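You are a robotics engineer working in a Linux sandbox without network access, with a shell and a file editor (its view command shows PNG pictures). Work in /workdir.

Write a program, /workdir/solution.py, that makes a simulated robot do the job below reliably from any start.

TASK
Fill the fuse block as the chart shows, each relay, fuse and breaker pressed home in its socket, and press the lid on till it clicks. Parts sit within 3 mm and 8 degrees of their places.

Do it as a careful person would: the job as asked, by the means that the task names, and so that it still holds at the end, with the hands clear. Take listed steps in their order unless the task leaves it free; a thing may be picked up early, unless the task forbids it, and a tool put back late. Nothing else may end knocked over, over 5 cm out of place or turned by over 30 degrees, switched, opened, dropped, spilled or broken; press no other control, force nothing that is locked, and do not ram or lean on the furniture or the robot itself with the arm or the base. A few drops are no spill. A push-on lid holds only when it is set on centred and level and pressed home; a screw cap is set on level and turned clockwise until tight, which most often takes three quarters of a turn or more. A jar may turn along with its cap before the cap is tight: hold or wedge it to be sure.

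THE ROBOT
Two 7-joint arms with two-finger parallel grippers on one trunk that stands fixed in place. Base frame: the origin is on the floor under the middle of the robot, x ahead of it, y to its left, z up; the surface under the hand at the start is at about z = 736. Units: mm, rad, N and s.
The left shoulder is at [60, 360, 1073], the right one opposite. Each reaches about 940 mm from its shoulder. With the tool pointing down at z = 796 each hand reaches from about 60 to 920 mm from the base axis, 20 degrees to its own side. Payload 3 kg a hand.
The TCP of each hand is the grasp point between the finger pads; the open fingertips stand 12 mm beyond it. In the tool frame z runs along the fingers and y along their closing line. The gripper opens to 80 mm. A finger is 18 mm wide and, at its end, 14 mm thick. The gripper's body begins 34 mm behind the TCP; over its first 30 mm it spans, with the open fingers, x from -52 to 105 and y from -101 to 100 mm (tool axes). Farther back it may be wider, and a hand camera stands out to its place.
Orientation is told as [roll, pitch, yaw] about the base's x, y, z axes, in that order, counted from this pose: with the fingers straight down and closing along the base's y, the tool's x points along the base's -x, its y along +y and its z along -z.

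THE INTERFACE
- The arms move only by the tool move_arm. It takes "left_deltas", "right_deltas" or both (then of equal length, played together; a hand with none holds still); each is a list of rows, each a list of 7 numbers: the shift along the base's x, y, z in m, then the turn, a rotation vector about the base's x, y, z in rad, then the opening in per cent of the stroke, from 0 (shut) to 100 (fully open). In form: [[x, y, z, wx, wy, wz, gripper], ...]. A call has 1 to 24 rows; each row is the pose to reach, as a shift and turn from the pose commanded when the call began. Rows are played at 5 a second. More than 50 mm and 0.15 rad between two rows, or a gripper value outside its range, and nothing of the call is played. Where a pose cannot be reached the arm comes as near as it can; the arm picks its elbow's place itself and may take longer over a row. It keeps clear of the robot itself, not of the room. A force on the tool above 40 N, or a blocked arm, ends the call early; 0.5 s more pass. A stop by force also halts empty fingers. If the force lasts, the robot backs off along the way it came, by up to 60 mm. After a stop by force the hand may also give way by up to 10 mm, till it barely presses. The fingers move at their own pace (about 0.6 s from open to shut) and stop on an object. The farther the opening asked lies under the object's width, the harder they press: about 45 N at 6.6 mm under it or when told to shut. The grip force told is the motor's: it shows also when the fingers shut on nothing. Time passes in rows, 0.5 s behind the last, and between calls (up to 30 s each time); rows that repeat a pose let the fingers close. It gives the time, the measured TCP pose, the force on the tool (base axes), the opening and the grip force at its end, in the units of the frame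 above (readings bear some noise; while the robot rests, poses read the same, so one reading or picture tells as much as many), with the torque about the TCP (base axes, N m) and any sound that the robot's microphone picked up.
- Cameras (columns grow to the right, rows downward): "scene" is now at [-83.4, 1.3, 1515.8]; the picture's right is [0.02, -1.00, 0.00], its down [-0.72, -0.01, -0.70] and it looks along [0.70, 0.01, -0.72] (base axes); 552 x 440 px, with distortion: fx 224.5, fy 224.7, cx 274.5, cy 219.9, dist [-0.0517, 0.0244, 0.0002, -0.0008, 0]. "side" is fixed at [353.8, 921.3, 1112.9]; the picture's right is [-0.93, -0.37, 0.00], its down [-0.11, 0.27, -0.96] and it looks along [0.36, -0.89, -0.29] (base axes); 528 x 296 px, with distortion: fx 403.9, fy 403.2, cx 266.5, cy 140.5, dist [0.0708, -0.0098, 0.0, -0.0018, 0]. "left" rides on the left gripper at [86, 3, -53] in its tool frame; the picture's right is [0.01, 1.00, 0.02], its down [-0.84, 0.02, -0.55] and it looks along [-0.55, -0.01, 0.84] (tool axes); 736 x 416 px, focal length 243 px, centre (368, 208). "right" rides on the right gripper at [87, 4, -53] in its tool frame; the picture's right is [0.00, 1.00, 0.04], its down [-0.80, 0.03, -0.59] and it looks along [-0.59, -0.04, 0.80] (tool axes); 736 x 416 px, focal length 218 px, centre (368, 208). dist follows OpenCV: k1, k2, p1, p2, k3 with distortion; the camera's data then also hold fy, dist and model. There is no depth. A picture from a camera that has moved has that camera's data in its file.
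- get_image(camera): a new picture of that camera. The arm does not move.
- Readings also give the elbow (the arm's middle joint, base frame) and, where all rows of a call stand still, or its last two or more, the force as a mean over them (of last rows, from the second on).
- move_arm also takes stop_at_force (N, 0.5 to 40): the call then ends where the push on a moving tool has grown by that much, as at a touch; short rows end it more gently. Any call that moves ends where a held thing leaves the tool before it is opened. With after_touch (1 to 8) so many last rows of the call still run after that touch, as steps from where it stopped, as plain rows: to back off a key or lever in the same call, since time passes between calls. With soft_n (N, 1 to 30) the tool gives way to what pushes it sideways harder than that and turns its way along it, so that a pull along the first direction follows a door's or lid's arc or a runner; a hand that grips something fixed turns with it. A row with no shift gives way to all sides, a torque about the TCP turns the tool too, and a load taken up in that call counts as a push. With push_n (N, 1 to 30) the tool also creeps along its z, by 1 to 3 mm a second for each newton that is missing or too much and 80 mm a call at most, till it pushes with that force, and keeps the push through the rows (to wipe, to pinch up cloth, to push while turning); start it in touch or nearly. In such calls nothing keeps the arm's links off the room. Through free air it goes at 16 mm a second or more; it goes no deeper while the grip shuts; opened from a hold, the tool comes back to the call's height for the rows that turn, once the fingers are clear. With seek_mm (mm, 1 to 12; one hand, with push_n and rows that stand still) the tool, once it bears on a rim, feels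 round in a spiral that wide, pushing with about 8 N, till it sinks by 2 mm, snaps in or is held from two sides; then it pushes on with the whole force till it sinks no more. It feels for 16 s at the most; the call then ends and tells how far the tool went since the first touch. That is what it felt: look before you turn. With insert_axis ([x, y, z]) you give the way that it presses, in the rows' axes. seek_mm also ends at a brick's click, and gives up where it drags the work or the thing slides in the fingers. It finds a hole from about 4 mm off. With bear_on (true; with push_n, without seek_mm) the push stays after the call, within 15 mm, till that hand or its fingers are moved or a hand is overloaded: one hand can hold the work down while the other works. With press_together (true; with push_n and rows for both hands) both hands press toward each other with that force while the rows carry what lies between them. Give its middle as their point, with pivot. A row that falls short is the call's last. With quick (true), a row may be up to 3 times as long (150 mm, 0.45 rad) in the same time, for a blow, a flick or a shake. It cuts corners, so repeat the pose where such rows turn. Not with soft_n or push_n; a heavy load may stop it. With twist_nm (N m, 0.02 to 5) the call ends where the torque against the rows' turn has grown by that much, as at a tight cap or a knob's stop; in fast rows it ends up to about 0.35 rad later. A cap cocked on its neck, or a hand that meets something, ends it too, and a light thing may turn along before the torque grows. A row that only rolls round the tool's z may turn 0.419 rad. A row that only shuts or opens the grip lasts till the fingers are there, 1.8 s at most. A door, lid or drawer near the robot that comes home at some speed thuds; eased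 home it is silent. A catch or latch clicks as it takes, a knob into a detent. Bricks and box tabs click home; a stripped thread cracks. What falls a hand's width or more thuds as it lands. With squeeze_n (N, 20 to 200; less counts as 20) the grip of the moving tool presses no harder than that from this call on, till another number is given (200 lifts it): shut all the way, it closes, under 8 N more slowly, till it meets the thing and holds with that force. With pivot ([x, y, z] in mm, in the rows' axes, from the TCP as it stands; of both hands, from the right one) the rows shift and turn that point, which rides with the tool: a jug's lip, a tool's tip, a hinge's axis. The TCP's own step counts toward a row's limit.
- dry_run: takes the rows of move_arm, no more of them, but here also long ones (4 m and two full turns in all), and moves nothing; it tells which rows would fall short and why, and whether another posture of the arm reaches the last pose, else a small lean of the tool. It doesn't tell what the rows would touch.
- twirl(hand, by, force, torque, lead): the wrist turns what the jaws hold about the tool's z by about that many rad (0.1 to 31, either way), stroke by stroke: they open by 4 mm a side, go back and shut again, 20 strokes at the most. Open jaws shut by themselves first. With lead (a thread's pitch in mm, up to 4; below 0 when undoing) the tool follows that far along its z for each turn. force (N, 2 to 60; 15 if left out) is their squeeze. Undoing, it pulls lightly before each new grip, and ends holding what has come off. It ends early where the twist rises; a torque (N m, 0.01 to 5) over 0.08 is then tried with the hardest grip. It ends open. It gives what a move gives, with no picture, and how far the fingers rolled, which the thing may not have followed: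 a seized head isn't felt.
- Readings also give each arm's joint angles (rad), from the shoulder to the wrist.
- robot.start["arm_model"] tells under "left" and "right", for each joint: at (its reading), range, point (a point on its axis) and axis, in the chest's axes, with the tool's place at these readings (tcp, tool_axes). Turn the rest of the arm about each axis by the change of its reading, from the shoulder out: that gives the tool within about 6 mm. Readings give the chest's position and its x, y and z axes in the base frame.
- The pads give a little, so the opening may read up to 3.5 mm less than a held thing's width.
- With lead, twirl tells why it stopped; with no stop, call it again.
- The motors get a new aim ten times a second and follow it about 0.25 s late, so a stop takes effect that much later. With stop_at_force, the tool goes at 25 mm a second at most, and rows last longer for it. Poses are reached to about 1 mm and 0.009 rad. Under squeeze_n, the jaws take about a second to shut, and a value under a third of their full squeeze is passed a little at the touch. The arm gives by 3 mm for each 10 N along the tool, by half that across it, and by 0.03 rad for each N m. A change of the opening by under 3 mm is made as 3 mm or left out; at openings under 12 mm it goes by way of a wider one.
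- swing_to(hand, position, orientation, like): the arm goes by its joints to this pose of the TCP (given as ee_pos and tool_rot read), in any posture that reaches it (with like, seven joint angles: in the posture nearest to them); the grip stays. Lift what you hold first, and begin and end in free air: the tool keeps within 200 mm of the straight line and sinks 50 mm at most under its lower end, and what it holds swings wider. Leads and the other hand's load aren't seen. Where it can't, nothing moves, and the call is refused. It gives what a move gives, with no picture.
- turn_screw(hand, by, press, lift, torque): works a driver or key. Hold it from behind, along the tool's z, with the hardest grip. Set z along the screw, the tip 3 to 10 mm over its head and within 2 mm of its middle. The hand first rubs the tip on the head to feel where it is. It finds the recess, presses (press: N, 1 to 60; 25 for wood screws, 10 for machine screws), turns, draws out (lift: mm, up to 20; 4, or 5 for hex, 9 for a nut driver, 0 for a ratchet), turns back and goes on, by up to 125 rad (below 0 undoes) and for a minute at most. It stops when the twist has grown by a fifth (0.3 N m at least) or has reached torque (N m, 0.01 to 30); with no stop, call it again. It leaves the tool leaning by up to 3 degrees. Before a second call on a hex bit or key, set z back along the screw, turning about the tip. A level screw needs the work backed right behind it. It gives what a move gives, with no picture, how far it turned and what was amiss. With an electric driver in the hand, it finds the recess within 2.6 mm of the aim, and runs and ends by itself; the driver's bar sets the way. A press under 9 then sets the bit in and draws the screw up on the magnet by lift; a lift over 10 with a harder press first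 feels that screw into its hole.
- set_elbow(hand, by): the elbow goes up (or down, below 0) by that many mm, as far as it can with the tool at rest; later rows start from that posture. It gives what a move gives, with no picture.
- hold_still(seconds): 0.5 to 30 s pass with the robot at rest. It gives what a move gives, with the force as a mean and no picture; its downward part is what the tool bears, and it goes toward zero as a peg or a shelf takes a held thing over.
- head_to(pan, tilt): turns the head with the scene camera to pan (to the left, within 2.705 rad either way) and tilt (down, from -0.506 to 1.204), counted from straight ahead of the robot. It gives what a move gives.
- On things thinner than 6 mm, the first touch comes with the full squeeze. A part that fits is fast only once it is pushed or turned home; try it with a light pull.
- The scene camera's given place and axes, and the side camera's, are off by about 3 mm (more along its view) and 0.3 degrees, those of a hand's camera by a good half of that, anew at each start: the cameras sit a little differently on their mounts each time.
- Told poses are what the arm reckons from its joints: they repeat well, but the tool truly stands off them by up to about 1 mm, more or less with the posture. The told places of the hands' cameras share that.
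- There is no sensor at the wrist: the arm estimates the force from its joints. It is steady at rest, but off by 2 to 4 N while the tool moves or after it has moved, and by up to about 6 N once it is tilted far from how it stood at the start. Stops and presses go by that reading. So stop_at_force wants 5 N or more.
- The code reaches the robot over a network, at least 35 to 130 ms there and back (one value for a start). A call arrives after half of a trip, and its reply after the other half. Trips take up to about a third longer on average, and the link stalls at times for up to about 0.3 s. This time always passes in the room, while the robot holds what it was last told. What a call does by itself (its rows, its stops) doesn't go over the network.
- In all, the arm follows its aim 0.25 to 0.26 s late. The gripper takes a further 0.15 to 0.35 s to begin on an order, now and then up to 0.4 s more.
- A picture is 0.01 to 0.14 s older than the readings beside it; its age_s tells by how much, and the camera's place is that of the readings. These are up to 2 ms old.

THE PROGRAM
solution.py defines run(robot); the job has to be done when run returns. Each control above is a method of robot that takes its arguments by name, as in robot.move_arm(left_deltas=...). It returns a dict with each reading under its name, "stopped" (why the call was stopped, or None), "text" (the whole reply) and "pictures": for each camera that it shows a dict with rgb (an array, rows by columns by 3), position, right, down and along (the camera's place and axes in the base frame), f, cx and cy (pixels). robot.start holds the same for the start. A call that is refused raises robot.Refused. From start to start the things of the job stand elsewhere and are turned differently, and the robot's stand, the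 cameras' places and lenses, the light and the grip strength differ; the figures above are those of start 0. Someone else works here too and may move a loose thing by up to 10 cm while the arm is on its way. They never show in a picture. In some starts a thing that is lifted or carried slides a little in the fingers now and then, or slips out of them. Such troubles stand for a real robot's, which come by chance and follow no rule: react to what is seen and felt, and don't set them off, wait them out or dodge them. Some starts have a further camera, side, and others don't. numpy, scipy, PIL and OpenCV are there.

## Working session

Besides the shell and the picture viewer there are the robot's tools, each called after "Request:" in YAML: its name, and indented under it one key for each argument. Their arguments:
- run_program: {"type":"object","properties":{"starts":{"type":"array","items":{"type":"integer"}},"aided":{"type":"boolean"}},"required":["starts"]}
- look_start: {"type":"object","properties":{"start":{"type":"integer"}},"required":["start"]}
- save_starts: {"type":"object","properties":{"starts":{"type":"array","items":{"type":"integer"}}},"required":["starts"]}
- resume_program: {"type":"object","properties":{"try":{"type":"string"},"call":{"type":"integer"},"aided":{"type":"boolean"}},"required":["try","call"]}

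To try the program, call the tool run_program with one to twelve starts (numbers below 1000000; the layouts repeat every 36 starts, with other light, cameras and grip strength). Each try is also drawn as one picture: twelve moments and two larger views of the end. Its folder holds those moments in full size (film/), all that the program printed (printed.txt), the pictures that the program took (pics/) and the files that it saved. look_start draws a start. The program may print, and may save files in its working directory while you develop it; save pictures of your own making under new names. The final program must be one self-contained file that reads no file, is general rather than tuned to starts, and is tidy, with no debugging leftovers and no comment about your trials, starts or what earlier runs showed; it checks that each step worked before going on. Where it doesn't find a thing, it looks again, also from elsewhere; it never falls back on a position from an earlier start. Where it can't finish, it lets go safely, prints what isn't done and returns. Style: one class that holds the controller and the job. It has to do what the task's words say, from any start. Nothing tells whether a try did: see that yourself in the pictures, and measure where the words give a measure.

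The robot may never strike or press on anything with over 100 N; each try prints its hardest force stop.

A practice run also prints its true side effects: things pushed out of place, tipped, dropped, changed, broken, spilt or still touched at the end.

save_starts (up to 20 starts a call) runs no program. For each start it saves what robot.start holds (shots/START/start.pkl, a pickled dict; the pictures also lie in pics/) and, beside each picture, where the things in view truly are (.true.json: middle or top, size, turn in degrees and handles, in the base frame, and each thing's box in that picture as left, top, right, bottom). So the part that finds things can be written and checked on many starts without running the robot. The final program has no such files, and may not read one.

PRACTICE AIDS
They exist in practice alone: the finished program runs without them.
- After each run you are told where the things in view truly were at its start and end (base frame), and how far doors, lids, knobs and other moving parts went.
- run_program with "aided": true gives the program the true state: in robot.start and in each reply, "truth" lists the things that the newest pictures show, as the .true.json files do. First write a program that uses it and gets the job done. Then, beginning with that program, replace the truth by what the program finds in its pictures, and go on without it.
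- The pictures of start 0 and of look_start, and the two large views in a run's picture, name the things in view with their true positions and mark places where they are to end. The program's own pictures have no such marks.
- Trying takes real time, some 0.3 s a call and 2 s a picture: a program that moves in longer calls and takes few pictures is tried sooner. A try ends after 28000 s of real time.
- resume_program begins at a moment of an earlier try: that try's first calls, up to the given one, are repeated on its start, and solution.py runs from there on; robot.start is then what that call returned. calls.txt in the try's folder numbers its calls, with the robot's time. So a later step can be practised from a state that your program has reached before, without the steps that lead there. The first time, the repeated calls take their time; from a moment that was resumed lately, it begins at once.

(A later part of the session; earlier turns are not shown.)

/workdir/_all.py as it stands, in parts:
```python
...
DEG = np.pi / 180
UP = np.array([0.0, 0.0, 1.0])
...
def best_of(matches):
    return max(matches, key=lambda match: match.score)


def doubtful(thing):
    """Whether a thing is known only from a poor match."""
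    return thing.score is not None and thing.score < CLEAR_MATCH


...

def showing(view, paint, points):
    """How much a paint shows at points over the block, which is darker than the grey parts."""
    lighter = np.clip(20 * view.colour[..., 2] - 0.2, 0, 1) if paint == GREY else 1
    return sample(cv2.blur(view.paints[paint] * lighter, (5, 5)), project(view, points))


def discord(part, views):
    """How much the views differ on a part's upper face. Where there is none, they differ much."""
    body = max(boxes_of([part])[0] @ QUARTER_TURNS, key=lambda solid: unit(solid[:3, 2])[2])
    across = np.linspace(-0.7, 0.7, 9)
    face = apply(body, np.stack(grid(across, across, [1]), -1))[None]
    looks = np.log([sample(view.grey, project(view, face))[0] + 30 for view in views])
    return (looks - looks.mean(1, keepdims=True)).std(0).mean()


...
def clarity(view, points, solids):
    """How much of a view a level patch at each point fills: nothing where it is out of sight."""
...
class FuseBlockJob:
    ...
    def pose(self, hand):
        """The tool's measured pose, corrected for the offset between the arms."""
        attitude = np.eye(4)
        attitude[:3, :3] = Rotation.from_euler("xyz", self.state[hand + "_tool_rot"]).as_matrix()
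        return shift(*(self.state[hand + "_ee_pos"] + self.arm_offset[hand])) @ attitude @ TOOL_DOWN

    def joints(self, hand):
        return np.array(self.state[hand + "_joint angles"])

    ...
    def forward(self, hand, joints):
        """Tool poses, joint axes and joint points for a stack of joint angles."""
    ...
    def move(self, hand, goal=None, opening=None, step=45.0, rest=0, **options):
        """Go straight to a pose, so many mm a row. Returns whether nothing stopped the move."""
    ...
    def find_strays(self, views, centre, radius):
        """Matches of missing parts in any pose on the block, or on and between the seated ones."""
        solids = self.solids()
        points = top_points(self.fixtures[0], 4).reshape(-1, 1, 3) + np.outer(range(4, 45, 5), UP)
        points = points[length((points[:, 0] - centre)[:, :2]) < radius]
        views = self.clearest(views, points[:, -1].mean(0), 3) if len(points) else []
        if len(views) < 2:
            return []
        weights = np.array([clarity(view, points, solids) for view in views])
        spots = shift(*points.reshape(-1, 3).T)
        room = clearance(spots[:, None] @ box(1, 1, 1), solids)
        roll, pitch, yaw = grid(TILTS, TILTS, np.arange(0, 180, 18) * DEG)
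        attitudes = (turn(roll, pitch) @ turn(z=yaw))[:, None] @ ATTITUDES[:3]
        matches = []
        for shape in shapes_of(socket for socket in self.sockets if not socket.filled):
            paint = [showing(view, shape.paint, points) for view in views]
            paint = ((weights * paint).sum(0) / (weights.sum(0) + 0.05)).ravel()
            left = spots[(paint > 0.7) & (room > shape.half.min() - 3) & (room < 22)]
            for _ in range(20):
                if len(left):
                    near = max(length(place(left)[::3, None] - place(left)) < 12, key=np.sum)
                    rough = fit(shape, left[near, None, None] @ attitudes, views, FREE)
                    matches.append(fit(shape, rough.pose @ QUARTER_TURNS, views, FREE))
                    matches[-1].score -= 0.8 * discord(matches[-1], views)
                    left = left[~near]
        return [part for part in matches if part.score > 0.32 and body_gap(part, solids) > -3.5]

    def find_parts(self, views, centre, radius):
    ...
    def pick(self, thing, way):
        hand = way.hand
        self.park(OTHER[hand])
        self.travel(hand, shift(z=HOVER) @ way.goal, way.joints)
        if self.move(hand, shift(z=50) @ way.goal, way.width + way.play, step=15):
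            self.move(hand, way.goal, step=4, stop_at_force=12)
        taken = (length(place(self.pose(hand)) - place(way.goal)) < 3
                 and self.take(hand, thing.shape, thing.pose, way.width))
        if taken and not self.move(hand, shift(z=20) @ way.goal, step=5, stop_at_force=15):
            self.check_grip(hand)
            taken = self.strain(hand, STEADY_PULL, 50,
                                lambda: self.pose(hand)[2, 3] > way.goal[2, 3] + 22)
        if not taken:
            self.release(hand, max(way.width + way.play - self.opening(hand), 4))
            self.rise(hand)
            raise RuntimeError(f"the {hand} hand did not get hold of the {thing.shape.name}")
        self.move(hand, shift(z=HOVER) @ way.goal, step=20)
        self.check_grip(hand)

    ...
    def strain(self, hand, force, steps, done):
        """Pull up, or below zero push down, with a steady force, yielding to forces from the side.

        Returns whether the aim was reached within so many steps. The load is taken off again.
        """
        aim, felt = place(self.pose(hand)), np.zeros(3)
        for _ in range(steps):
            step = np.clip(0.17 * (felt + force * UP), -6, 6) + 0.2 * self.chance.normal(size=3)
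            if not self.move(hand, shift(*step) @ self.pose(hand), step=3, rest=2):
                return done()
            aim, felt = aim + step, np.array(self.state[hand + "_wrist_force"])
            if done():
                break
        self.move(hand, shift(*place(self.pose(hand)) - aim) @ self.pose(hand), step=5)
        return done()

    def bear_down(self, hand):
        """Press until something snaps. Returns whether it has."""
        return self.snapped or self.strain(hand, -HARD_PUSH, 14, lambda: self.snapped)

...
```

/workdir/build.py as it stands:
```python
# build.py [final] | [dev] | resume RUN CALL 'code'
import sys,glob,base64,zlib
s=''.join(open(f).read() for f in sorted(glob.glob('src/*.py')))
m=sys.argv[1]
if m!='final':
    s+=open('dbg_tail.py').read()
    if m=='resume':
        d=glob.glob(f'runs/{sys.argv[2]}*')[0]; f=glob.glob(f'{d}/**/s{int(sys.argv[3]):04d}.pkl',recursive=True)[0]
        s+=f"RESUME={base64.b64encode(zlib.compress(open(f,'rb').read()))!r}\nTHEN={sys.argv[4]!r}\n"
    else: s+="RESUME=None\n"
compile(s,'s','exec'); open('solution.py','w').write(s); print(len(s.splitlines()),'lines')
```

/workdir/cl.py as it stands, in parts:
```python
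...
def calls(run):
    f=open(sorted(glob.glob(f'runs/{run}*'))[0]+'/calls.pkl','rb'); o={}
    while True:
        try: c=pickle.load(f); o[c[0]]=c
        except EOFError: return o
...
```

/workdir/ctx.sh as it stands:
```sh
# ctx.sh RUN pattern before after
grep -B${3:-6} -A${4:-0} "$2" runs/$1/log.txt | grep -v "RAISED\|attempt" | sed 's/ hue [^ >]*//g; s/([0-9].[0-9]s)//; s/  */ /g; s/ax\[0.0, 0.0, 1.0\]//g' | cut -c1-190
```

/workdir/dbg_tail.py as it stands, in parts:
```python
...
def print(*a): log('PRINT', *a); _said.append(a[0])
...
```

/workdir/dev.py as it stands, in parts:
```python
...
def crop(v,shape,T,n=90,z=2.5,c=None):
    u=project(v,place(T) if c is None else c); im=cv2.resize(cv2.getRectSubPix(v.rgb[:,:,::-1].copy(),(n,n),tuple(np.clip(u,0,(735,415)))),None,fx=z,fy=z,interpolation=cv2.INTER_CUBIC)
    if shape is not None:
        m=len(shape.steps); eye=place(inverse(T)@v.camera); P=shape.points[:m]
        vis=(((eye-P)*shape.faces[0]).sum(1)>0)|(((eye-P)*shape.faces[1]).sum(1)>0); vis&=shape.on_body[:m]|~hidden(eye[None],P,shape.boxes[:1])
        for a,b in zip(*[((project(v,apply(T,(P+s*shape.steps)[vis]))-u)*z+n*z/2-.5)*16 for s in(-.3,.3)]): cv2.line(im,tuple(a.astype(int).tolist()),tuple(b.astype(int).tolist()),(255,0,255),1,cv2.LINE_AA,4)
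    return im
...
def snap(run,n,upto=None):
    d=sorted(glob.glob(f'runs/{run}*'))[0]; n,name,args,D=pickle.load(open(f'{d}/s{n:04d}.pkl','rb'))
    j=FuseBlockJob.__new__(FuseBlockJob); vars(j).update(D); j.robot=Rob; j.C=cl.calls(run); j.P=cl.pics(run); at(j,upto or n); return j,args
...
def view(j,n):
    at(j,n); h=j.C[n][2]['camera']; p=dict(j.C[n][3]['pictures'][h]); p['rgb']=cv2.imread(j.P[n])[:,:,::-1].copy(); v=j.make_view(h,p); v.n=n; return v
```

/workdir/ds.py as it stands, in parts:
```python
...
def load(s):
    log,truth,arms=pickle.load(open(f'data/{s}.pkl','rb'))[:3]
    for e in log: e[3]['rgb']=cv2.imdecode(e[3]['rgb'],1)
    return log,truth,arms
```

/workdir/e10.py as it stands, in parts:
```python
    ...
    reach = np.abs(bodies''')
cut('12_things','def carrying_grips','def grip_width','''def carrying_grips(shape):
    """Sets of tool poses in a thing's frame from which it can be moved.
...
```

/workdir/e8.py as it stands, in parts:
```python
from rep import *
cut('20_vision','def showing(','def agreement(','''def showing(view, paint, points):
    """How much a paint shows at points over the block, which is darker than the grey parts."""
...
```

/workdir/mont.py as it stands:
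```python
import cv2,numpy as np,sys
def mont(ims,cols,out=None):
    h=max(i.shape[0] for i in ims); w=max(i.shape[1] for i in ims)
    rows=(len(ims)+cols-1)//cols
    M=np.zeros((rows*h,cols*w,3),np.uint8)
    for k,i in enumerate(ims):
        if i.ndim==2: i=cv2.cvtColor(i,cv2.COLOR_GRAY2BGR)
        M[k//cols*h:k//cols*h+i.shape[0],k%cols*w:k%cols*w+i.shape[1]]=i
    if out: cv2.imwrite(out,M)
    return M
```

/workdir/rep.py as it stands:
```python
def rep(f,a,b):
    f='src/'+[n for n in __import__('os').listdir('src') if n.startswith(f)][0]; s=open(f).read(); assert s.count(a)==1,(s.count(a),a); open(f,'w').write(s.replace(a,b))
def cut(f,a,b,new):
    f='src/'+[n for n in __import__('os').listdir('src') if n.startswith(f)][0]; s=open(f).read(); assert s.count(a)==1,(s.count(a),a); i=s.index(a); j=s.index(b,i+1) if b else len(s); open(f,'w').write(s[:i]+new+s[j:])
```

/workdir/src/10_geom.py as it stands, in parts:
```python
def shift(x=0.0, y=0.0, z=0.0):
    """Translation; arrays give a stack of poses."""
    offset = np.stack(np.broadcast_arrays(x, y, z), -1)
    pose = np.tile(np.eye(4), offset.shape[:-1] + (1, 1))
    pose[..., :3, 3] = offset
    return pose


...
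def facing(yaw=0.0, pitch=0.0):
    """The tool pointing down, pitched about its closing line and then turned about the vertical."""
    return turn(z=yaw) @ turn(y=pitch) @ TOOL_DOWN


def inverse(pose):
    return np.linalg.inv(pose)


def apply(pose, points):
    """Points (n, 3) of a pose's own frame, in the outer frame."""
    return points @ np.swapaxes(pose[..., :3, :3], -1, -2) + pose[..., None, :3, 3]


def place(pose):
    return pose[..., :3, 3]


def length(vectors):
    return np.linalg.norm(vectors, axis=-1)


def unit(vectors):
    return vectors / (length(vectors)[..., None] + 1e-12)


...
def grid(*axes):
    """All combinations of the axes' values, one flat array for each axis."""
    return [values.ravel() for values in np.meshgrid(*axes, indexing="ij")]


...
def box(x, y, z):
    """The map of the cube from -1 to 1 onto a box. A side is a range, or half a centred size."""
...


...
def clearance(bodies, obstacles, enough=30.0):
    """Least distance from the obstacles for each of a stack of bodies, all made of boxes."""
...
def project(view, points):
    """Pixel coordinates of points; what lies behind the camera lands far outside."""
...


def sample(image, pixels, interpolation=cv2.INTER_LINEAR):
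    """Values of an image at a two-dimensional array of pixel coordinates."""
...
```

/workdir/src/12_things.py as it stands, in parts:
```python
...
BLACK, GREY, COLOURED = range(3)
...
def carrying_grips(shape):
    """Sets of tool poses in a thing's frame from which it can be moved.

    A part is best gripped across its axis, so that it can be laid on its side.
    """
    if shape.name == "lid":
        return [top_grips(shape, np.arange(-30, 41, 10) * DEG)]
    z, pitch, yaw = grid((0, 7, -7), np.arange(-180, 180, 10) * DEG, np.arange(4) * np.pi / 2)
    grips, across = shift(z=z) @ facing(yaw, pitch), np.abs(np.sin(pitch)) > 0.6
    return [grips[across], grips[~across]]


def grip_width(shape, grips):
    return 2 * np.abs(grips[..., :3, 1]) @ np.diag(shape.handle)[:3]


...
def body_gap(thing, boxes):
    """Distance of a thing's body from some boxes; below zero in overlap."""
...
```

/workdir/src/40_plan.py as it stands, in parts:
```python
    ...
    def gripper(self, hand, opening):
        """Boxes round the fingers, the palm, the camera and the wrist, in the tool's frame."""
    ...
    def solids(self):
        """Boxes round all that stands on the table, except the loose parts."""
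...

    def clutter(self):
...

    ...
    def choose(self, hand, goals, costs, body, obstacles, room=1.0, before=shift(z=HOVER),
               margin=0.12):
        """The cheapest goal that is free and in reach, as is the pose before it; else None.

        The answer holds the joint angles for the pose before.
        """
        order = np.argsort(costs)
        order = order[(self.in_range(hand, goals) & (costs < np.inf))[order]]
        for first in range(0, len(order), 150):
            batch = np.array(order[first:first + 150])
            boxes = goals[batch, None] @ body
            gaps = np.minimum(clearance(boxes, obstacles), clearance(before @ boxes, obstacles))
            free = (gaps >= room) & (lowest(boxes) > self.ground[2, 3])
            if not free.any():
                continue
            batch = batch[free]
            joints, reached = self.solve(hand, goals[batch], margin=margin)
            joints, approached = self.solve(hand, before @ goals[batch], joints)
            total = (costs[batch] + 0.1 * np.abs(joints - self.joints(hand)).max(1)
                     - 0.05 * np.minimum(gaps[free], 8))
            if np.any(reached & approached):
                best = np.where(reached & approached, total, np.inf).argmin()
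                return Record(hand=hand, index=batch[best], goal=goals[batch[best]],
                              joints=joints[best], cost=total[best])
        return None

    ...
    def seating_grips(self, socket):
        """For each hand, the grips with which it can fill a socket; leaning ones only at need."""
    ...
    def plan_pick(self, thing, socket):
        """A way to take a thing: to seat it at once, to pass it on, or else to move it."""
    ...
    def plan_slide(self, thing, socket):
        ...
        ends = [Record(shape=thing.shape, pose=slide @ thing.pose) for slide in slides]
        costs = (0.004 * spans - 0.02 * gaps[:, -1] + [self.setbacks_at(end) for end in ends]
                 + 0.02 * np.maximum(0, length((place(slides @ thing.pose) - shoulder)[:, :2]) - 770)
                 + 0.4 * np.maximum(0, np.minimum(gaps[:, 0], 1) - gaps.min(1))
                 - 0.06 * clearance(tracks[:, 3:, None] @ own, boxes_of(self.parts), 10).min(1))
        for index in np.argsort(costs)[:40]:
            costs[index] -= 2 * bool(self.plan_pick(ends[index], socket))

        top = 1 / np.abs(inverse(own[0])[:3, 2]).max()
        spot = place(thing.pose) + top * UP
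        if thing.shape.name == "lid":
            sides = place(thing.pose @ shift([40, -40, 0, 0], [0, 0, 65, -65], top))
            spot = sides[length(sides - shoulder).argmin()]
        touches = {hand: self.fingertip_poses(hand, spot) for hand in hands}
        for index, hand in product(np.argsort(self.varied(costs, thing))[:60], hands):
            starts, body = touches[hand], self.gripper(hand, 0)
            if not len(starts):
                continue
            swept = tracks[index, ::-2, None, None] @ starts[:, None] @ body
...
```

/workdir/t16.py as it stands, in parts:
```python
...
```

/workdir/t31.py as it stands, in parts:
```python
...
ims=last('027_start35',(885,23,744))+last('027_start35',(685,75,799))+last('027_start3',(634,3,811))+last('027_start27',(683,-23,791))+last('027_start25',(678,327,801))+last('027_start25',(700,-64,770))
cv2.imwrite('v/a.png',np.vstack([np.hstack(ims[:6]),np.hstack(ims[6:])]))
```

View /workdir/v/a.png

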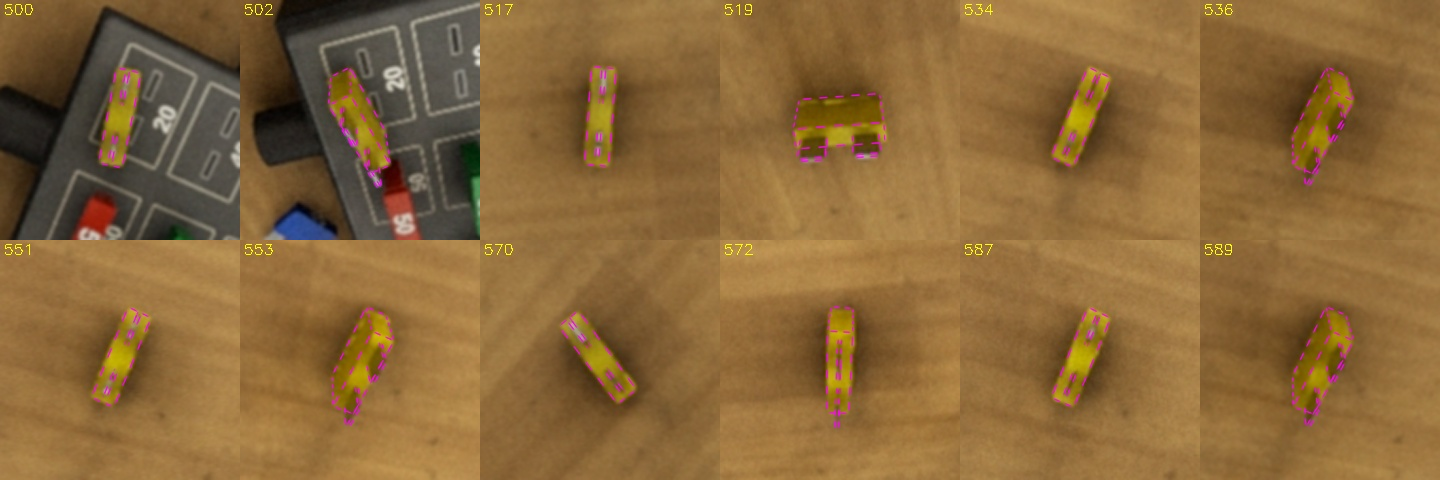

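```bash
cd /workdir && grep -l "press of base\|trunk or arm" runs/02*/log.txt; python - <<'E'
import cl
C=cl.calls('027_start35')
for n in sorted(C):
    r=C[n][3]
    if 'blocked' in str(r.get('stopped')): print(n,C[n][1],r['stopped'],r['left_ee_pos'],r['left_tool_rot'],r['left_joint angles'],r['left_elbow'],[v for k,v in r.items() if 'hardest press' in k])
E
sed -i "s|^cv2.imwrite|ims+=[ims[0]*0]*(12-len(ims))\ncv2.imwrite|; s/\[-60:\]/[-100:]/" t31.py; python t31.py
```

```text
runs/027_start35/log.txt
352 move_arm stopped in row 19 (left hand): the arm was blocked (hand on something outside); the commanded pose is now the measured one [883.9, 17.2, 782.9] [0.25, 0.869, 2.791] [0.141, 1.574, 0.616, 0.702, -0.278, 0.134, -3.451] [366.0, 268.1, 1005.1] ['43 N']
965 move_arm stopped in row 10 (left hand): the arm was blocked (forearm on something outside); the commanded pose is now the measured one [882.3, 22.3, 811.9] [0.246, 0.92, 2.85] [0.136, 1.429, 0.476, 0.904, -0.262, -0.021, -3.297] [375.0, 278.1, 1045.1] ['46 N']
```

View /workdir/v/a.png

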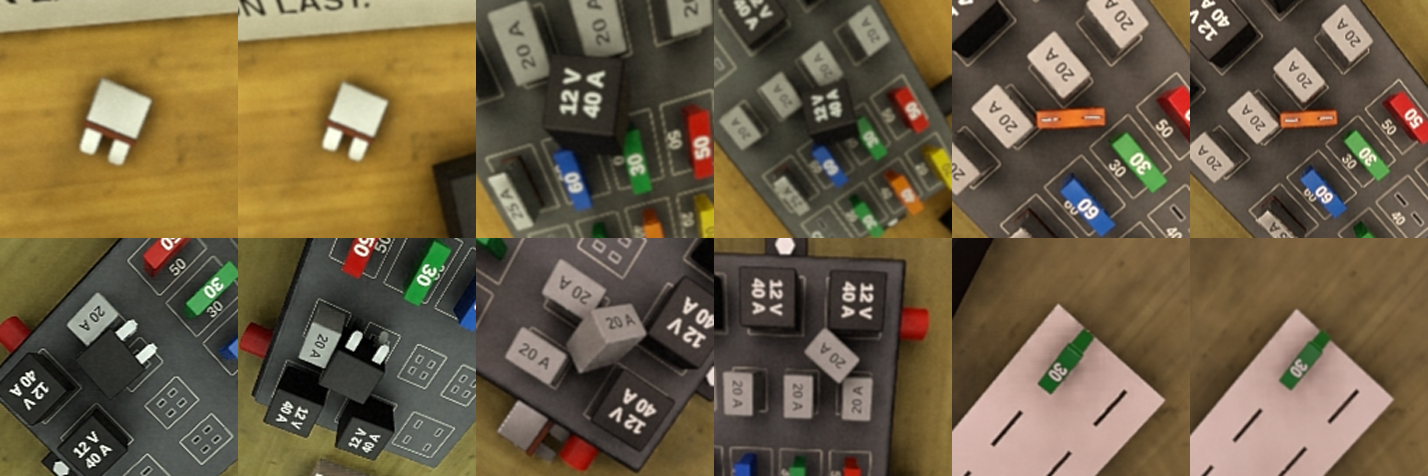

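```bash
cd /workdir && bash ctx.sh 027_start25 "PRINT.*get hold of the fuse" 12 0 | tail -7; cat > t32.py <<'E'
from dev import *
for s,n in ((345,352),(957,965)):
    j,_=snap('027_start35',s,n); T,ax,P=j.forward('left',j.joints('left')[None])
    print(P[0,3:],place(inverse(j.pose('left'))@shift(*P[0,4:].T)))
    for q in (P[0,4],P[0,5],P[0,6],0.7*P[0,5]+0.3*P[0,3]):
        B=j.solids(); L=np.clip(apply(inverse(B),q[None]),-1,1); d=length(apply(B,L)[:,0]-q); print(d.min().round(),d.argmin(),apply(B,L)[d.argmin(),0]-q,end=' | ')
    print(clearance((j.pose('left')@j.gripper('left',0))[:,None],j.clutter(),99))
E
python t32.py
```

```text
 1081 #547 inspect [703.7 -72.4 768.5] 155 50 -> [<fuse [703.6 -72.6 768.5]  score=0.56>] 
 ~green fuse d=[-0.4 -0.6 -0.2] tilt 0
 1089 #552 advance <fuse [703.6 -72.6 768.5]  score=0.56> <fuse [653.7 189.4 793.9] >
 1089 #552 pick <fuse [703.6 -72.6 768.5]  score=0.56> <left [703.6 -72.6 777.9] z[0.0, 0.0, -1.0] purpose=seat width=7.90 play=13>
 1102 #556 take left <> [703.6 -72.6 768.5] 7.90 -> True 8.5 
 #558 move_arm {'stopped': 'w 3 (left hand): the force on the tool changed by as much as was asked'}
PRINT Setback: the left hand did not get hold of the fuse.
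[[ 365.96  268.57 1004.65]
 [ 693.55  114.26  852.54]
 [ 693.55  114.26  852.54]
 [ 823.3    66.3   845.32]] [[ -83.68   26.28 -207.01]
 [ -83.68   26.28 -207.01]
 [   0.11   -0.54 -100.01]]
55.0 13 [ -3.63  19.61 -51.1 ] | 55.0 13 [ -3.63  19.61 -51.1 ] | 93.0 4 [-46.16 -16.26 -78.88] | 118.0 13 [ 67.02  -3.38 -96.73] | [17.24 30.41 19.52 25.13 18.01 26.54 19.44 55.24 24.67]
[[ 375.09  278.88 1045.06]
 [ 687.29  120.32  867.14]
 [ 687.29  120.32  867.14]
 [ 815.72   68.59  871.38]] [[ -86.2    13.17 -207.66]
 [ -86.2    13.17 -207.66]
 [   0.71   -0.67 -100.68]]
66.0 23 [  0.67  -7.94 -65.7 ] | 66.0 23 [  0.67  -7.94 -65.7 ] | 113.0 38 [-85.76  -7.29 -73.  ] | 138.0 13 [  68.66  -10.71 -119.07] | [46.1  58.96 48.22 61.98 40.08 52.56 46.55 83.06 50.01]
```

```bash
cd /workdir && python - <<'E'
import cl
for run,a in (('027_start25',556),('025_start25',843)):
    C=cl.calls(run)
    for n in list(range(a,a+10))+list(range(a+12,a+58,5)):
        _,name,k,r=C[n]
        if run[2]=='5' and n>a+17: break
        if 'left_deltas' in k: print(n,r['t'],r['left_ee_pos'],r['left_tool_rot'],r['left_wrist_force'],r['left_wrist_torque'],r['left_opening'],(r['stopped'] or '')[25:70])
E
```

```text
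556 1101.8 [703.5, -73.0, 777.9] [-0.005, 0.002, -1.325] [-0.6, 0.4, 0.8] [-0.31, -0.13, -0.08] 20.6 
557 1103.0 [703.9, -72.8, 777.9] [-0.005, 0.0, -1.326] [1.6, 0.5, 0.8] [-0.19, -0.18, -0.12] 8.5 
558 1104.3 [703.9, -72.6, 778.1] [-0.007, 0.0, -1.326] [0.5, 0.9, 1.6] [-0.26, -0.07, -0.15] 8.5 nd): the force on the tool changed by as much
559 1105.8 [703.8, -72.5, 778.2] [-0.005, 0.0, -1.327] [7.3, -2.7, -8.1] [-0.3, -0.19, -0.13] 8.5 
560 1107.2 [704.0, -72.5, 778.5] [-0.009, 0.005, -1.328] [2.6, -1.0, -10.8] [-0.22, -0.16, -0.14] 8.5 
561 1108.6 [703.9, -72.4, 778.9] [-0.009, 0.005, -1.328] [5.3, -2.7, -15.6] [-0.25, -0.17, -0.13] 8.5 
562 1109.8 [704.2, -72.3, 779.5] [-0.012, 0.011, -1.328] [3.4, -1.6, -18.2] [-0.2, -0.15, -0.15] 8.5 
563 1111.0 [704.1, -72.2, 780.0] [-0.014, 0.011, -1.328] [4.7, -2.6, -21.4] [-0.22, -0.16, -0.14] 8.5 
564 1112.3 [704.4, -73.6, 781.6] [-0.012, 0.011, -1.329] [-3.1, 0.1, -26.2] [-0.22, -0.06, -0.21] 8.5 
565 1113.5 [704.4, -73.8, 782.4] [-0.01, 0.007, -1.328] [-2.0, -1.7, -28.0] [-0.27, -0.03, -0.21] 8.5 
568 1117.2 [704.7, -74.4, 784.8] [-0.009, 0.007, -1.328] [-2.2, 1.5, -25.2] [-0.17, -0.01, -0.17] 8.5 
573 1123.3 [704.5, -74.4, 787.9] [-0.009, 0.005, -1.328] [-1.0, 0.0, -24.2] [-0.22, -0.02, -0.23] 8.5 
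578 1130.1 [704.3, -74.0, 800.2] [0.0, -0.002, -1.323] [0.8, 0.5, 0.9] [-0.13, -0.08, 0.09] 8.5 
593 1151.5 [735.5, 129.3, 752.8] [0.0, 0.174, -1.126] [-0.1, 0.7, -0.8] [-0.15, -0.1, 0.2] 23.1 
598 1160.7 [486.4, -0.3, 854.7] [0.002, 0.171, 0.0] [1.1, 1.4, -0.1] [-0.2, 0.08, -0.07] 23.1 
```

```bash
cd /workdir && python cl.py 027_start25 574 581 | cut -c1-150
```

```text
574 move_arm left {} 1124.5 [704.4, -74.5, 788.2] [-0.007, 0.002, -1.328] F [1.4, -1.9, -24.1] o 8.5 {}
575 move_arm left {} 1125.7 [704.4, -74.2, 789.0] [-0.009, 0.002, -1.33] F [0.0, -1.9, -23.6] o 8.5 {}
576 move_arm left {} 1126.9 [704.2, -74.1, 789.5] [-0.005, 0.002, -1.328] F [1.6, -2.0, -24.6] o 8.5 {}
577 move_arm left {} 1128.2 [704.4, -74.3, 790.2] [-0.009, 0.005, -1.33] F [-0.7, -0.3, -23.3] o 8.5 {}
578 move_arm left {} 1130.1 [704.3, -74.0, 800.2] [0.0, -0.002, -1.323] F [0.8, 0.5, 0.9] o 8.5 {}
579 move_arm left {} 1131.7 [703.2, -73.9, 799.8] [0.0, -0.004, -1.323] F [0.7, 0.9, 0.9] o 8.5 {}
580 move_arm left {} 1132.9 [703.1, -74.0, 800.9] [0.0, -0.004, -1.323] F [0.6, 1.0, 1.2] o 20.6 {}
581 move_arm left {} 1134.3 [703.4, -74.1, 901.0] [0.0, -0.004, -1.323] F [-0.5, 0.6, 0.1] o 20.6 {}
```

```bash
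cd /workdir && cat > e11.py <<'E'
from rep import *
cut('60_act','''        aim, felt = place(self.pose(hand)), np.zeros(3)''','''    def bear_down''','''        aim, felt, reached = place(self.pose(hand)), np.zeros(3), False
        for _ in range(steps):
            step = np.clip(0.17 * (felt + force * UP), -6, 6) + 0.2 * self.chance.normal(size=3)
            if not self.move(hand, shift(*step) @ self.pose(hand), step=3, rest=2):
                return done()
            aim, felt, reached = aim + step, np.array(self.state[hand + "_wrist_force"]), done()
            if reached:
                break
        self.move(hand, shift(*place(self.pose(hand)) - aim) @ self.pose(hand), step=5)
        return reached or done()

''')
rep('60_act','way.goal[2, 3] + 22)','way.goal[2, 3] + 18)')
cut('12_things','''    z, pitch, yaw = grid((0, 7, -7), np.arange(-180''','def grip_width','''    x, z, pitch, yaw = grid((0, 7, -7), (0, 7, -7, 16, -16), np.arange(-180, 180, 10) * DEG,
                            np.arange(4) * np.pi / 2)
    grips, across = shift(z=z) @ facing(yaw, pitch) @ shift(x), np.abs(np.sin(pitch)) > 0.6
    return [grips[across & (x == 0) & (np.abs(z) < 10)], grips[~across & (z * np.cos(pitch) > -8)]]


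''')
cut('20_vision','def showing(','def discord','''def against_block(view):
    """A view in which black and grey only count where they differ from the block's mid grey."""
    lighter = 20 * view.colour[..., 2] - 0.55
    plain = view.paints[BLACK] + view.paints[GREY]
    paints = [np.clip(plain * (0.4 + sign * lighter), 0, 1) for sign in (-1, 1)]
    paints = [cv2.blur(paint, (5, 5)) for paint in paints + [view.paints[COLOURED]]]
    return Record(**{**vars(view), "paints": paints})


''')
rep('50_look','''        weights = np.array([clarity(view, points, solids) for view in views])
        spots =''','''        views = [against_block(view) for view in views]
        weights = np.array([clarity(view, points, solids) for view in views])
        spots =''')
rep('50_look','showing(view, shape.paint, points)','sample(view.paints[shape.paint], project(view, points))')
rep('50_look','''        return [part for part in matches if part.score > 0.32 and body_gap(part, solids) > -3.5]
''','''        matches = [part for part in matches if part.score > 0.3 and body_gap(part, solids) > -3.5]
        return [part for part in matches if not doubtful(part) or part is best_of(matches)]
''')
rep('40_plan','''            joints, approached =''','''            wrists = shift(*self.forward(hand, joints)[2][:, 5].T)
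            reached &= clearance(wrists[:, None] @ box(45, 45, 72), obstacles) > 0
            joints, approached =''')
rep('40_plan','''        top = 1 / np.abs(inverse(own[0])[:3, 2]).max()
''','''        top = 1 / np.abs(inverse(own[0])[:3, 2]).max()
        top += thing.shape.travel * (thing.pose[2, 2] < -0.7)
''')
E
python e11.py; cat > t33.py <<'E'
from dev import *
cases=[('027_start35',(685,75,799)),('027_start3',(634,3,811)),('027_start27',(683,-23,791)),('027_start25',(678,327,801)),('026_start11',(636,16,791)),('026_start13',(712,-116,798)),('026_start15',(625,-100,799)),('026_start17',(717,122,816)),('026_start18',(663,-33,818)),('026_start26',(692,-177,797))]
ims=[]
for run,c in cases[int(sys.argv[1])::2]:
    S=sorted(glob.glob(f'runs/{run}/s*.pkl')); j,_=snap(run,int(S[-1][-8:-4])); c=np.array(c,float); best=[]
    for n in sorted(j.P)[-90:]:
        p=j.C[n][3]['pictures'][j.C[n][2]['camera']]; d=c-p['position']
        if unit(d)@p['along']>0.8 and unit(d)@p['down']<0.12 and length(d)>110: best.append((length(d)/unit(d)[2]**2,n,unit(d)))
    best.sort(key=lambda b:b[0]); ns=[best[0][1]]+[b[1] for b in best if length(b[2]-best[0][2])>0.4][:1]; V=[view(j,n) for n in ns]
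    F=sorted(j.find_strays(V,c,40),key=lambda m:-m.score); o=''
    if F:
        m=F[0]; j.parts=[]; s=[s for s in j.sockets if s.shape is m.shape and not s.filled][0]; s.grips=j.seating_grips(s); w=j.plan_pick(m,s); o=w and (w.purpose,w.play)
        ims.append(np.hstack([crop(v,m.shape,m.pose,110,1.35) for v in V]))
    print(run,[(m.shape.name[0],round(float(m.score),2),round(length(place(m.pose)-c))) for m in F[:3]],o)
pickle.dump(ims,open(f'/tmp/i{sys.argv[1]}','wb'))
E
cat > two.sh <<'E'
(timeout 550 python $1 0 > /tmp/a0 2>&1 & timeout 550 python $1 1 > /tmp/a1 2>&1; wait; sort /tmp/a0 /tmp/a1); python -c "
import pickle,cv2,numpy as np
ims=pickle.load(open('/tmp/i0','rb'))+pickle.load(open('/tmp/i1','rb')); ims+=[ims[0]*0]*(-len(ims)%5)
cv2.imwrite('v/a.png',np.vstack([np.hstack(ims[i:i+5]) for i in range(0,len(ims),5)]))"
E
python -c "import dev"; bash two.sh t33.py; python t16.py | cut -c1-130
```

```text
026_start11 [('f', 0.59, 7), ('f', 0.56, 7), ('f', 0.5, 7)] None
026_start13 [] 
026_start15 [] 
026_start17 [('b', 0.38, 6)] ('pass', 13)
026_start18 [('l', 0.56, 5)] ('pass', 13)
026_start26 [] 
027_start25 [('s', 0.64, 9), ('s', 0.64, 9), ('s', 0.51, 11)] None
027_start27 [('l', 0.42, 6)] None
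027_start3 [('f', 0.53, 7), ('f', 0.53, 7), ('f', 0.53, 7)] None
027_start35 [('l', 0.36, 4)] None
020_start33 large relay [842.47  -4.26 763.65] ('slide', 'right', array([ 0.33,  0.2 , -0.92]), array([   0.16, -110.  ,    0.  ])
020_start33 large relay [ 842.63 -114.26  763.65] ('move', 'right', array([ 0.17, -0.05, -0.98]), False) 0.0
019_start7 fuse [868.63  19.92 740.59] ('slide', 'left', array([ 0.51, -0.29, -0.81]), array([-18.92, -16.34,   0.  ])) 6.3
019_start7 fuse [849.71   3.58 740.59] ('slide', 'left', array([ 0.35, -0.43, -0.83]), array([-28.16, 147.33,   0.  ])) 1.3
019_start7 fuse [821.55 150.91 740.59] ('move', 'left', array([-0.,  0., -1.]), False) 0.0
019_start8 large relay [883.93 149.42 748.11] ('slide', 'left', array([ 0.29, -0.18, -0.94]), array([-35.96,  34.74,   0.  ])) 1.2
019_start8 large relay [847.97 184.16 748.11] ('move', 'left', array([ 0.04, -0.17, -0.98]), False) 0.0
019_start8 breaker [890.42  89.93 739.88] ('slide', 'left', array([ 0.43, -0.48, -0.76]), array([-56.63,  94.3 ,   0.  ])) 0.6
019_start8 breaker [833.79 184.23 739.88] ('move', 'left', array([ 0.,  0., -1.]), False) 0.0
019_start34 breaker [892.14 -62.16 754.91] ('slide', 'right', array([ 0.62,  0.15, -0.77]), array([ -38.8 , -102.93,    0.  ])) 1.
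019_start34 breaker [ 853.34 -165.09  754.91] ('move', 'right', array([ 0.17, -0.01, -0.98]), False) 0.0
```

View /workdir/v/a.png

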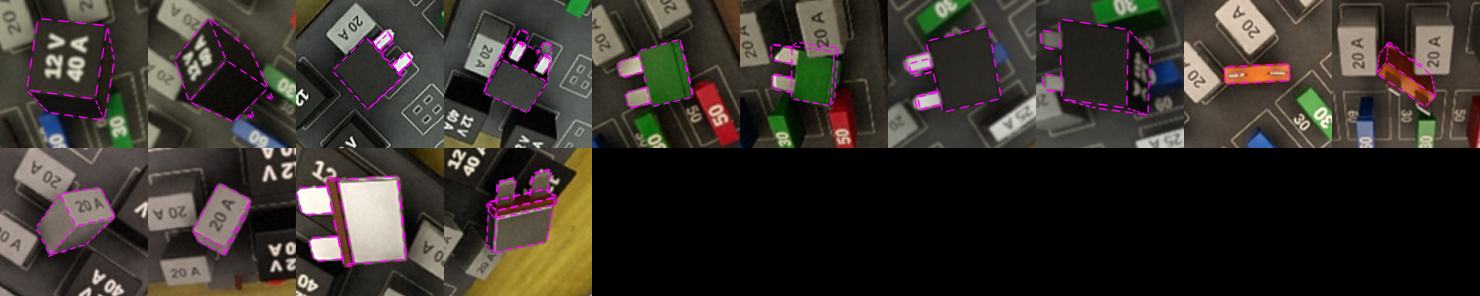

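```bash
cd /workdir && wc -l src/*.py && python build.py dev && timeout 500 python smoke.py 020_start6 250 | tail -3; grep "PRINT\|Traceback\|Error" /tmp/smoke/log.txt | head -20
```

```text
   31 src/00_head.py
  122 src/10_geom.py
  125 src/12_things.py
  265 src/20_vision.py
   24 src/25_class.py
  169 src/30_motion.py
  205 src/40_plan.py
  244 src/50_look.py
  215 src/60_act.py
  155 src/70_job.py
 1555 total
1665 lines
3 setbacks; Not in place:
PRINT Setback: the chart is not in sight.
PRINT Setback: the fuse slipped out of the right hand.
PRINT Giving up: limit.
PRINT Not in place: large relay, large relay, large relay, small relay, small relay, small relay, small relay, fuse, fuse, fuse, breaker, fuse, fuse, fuse, breaker, lid
```

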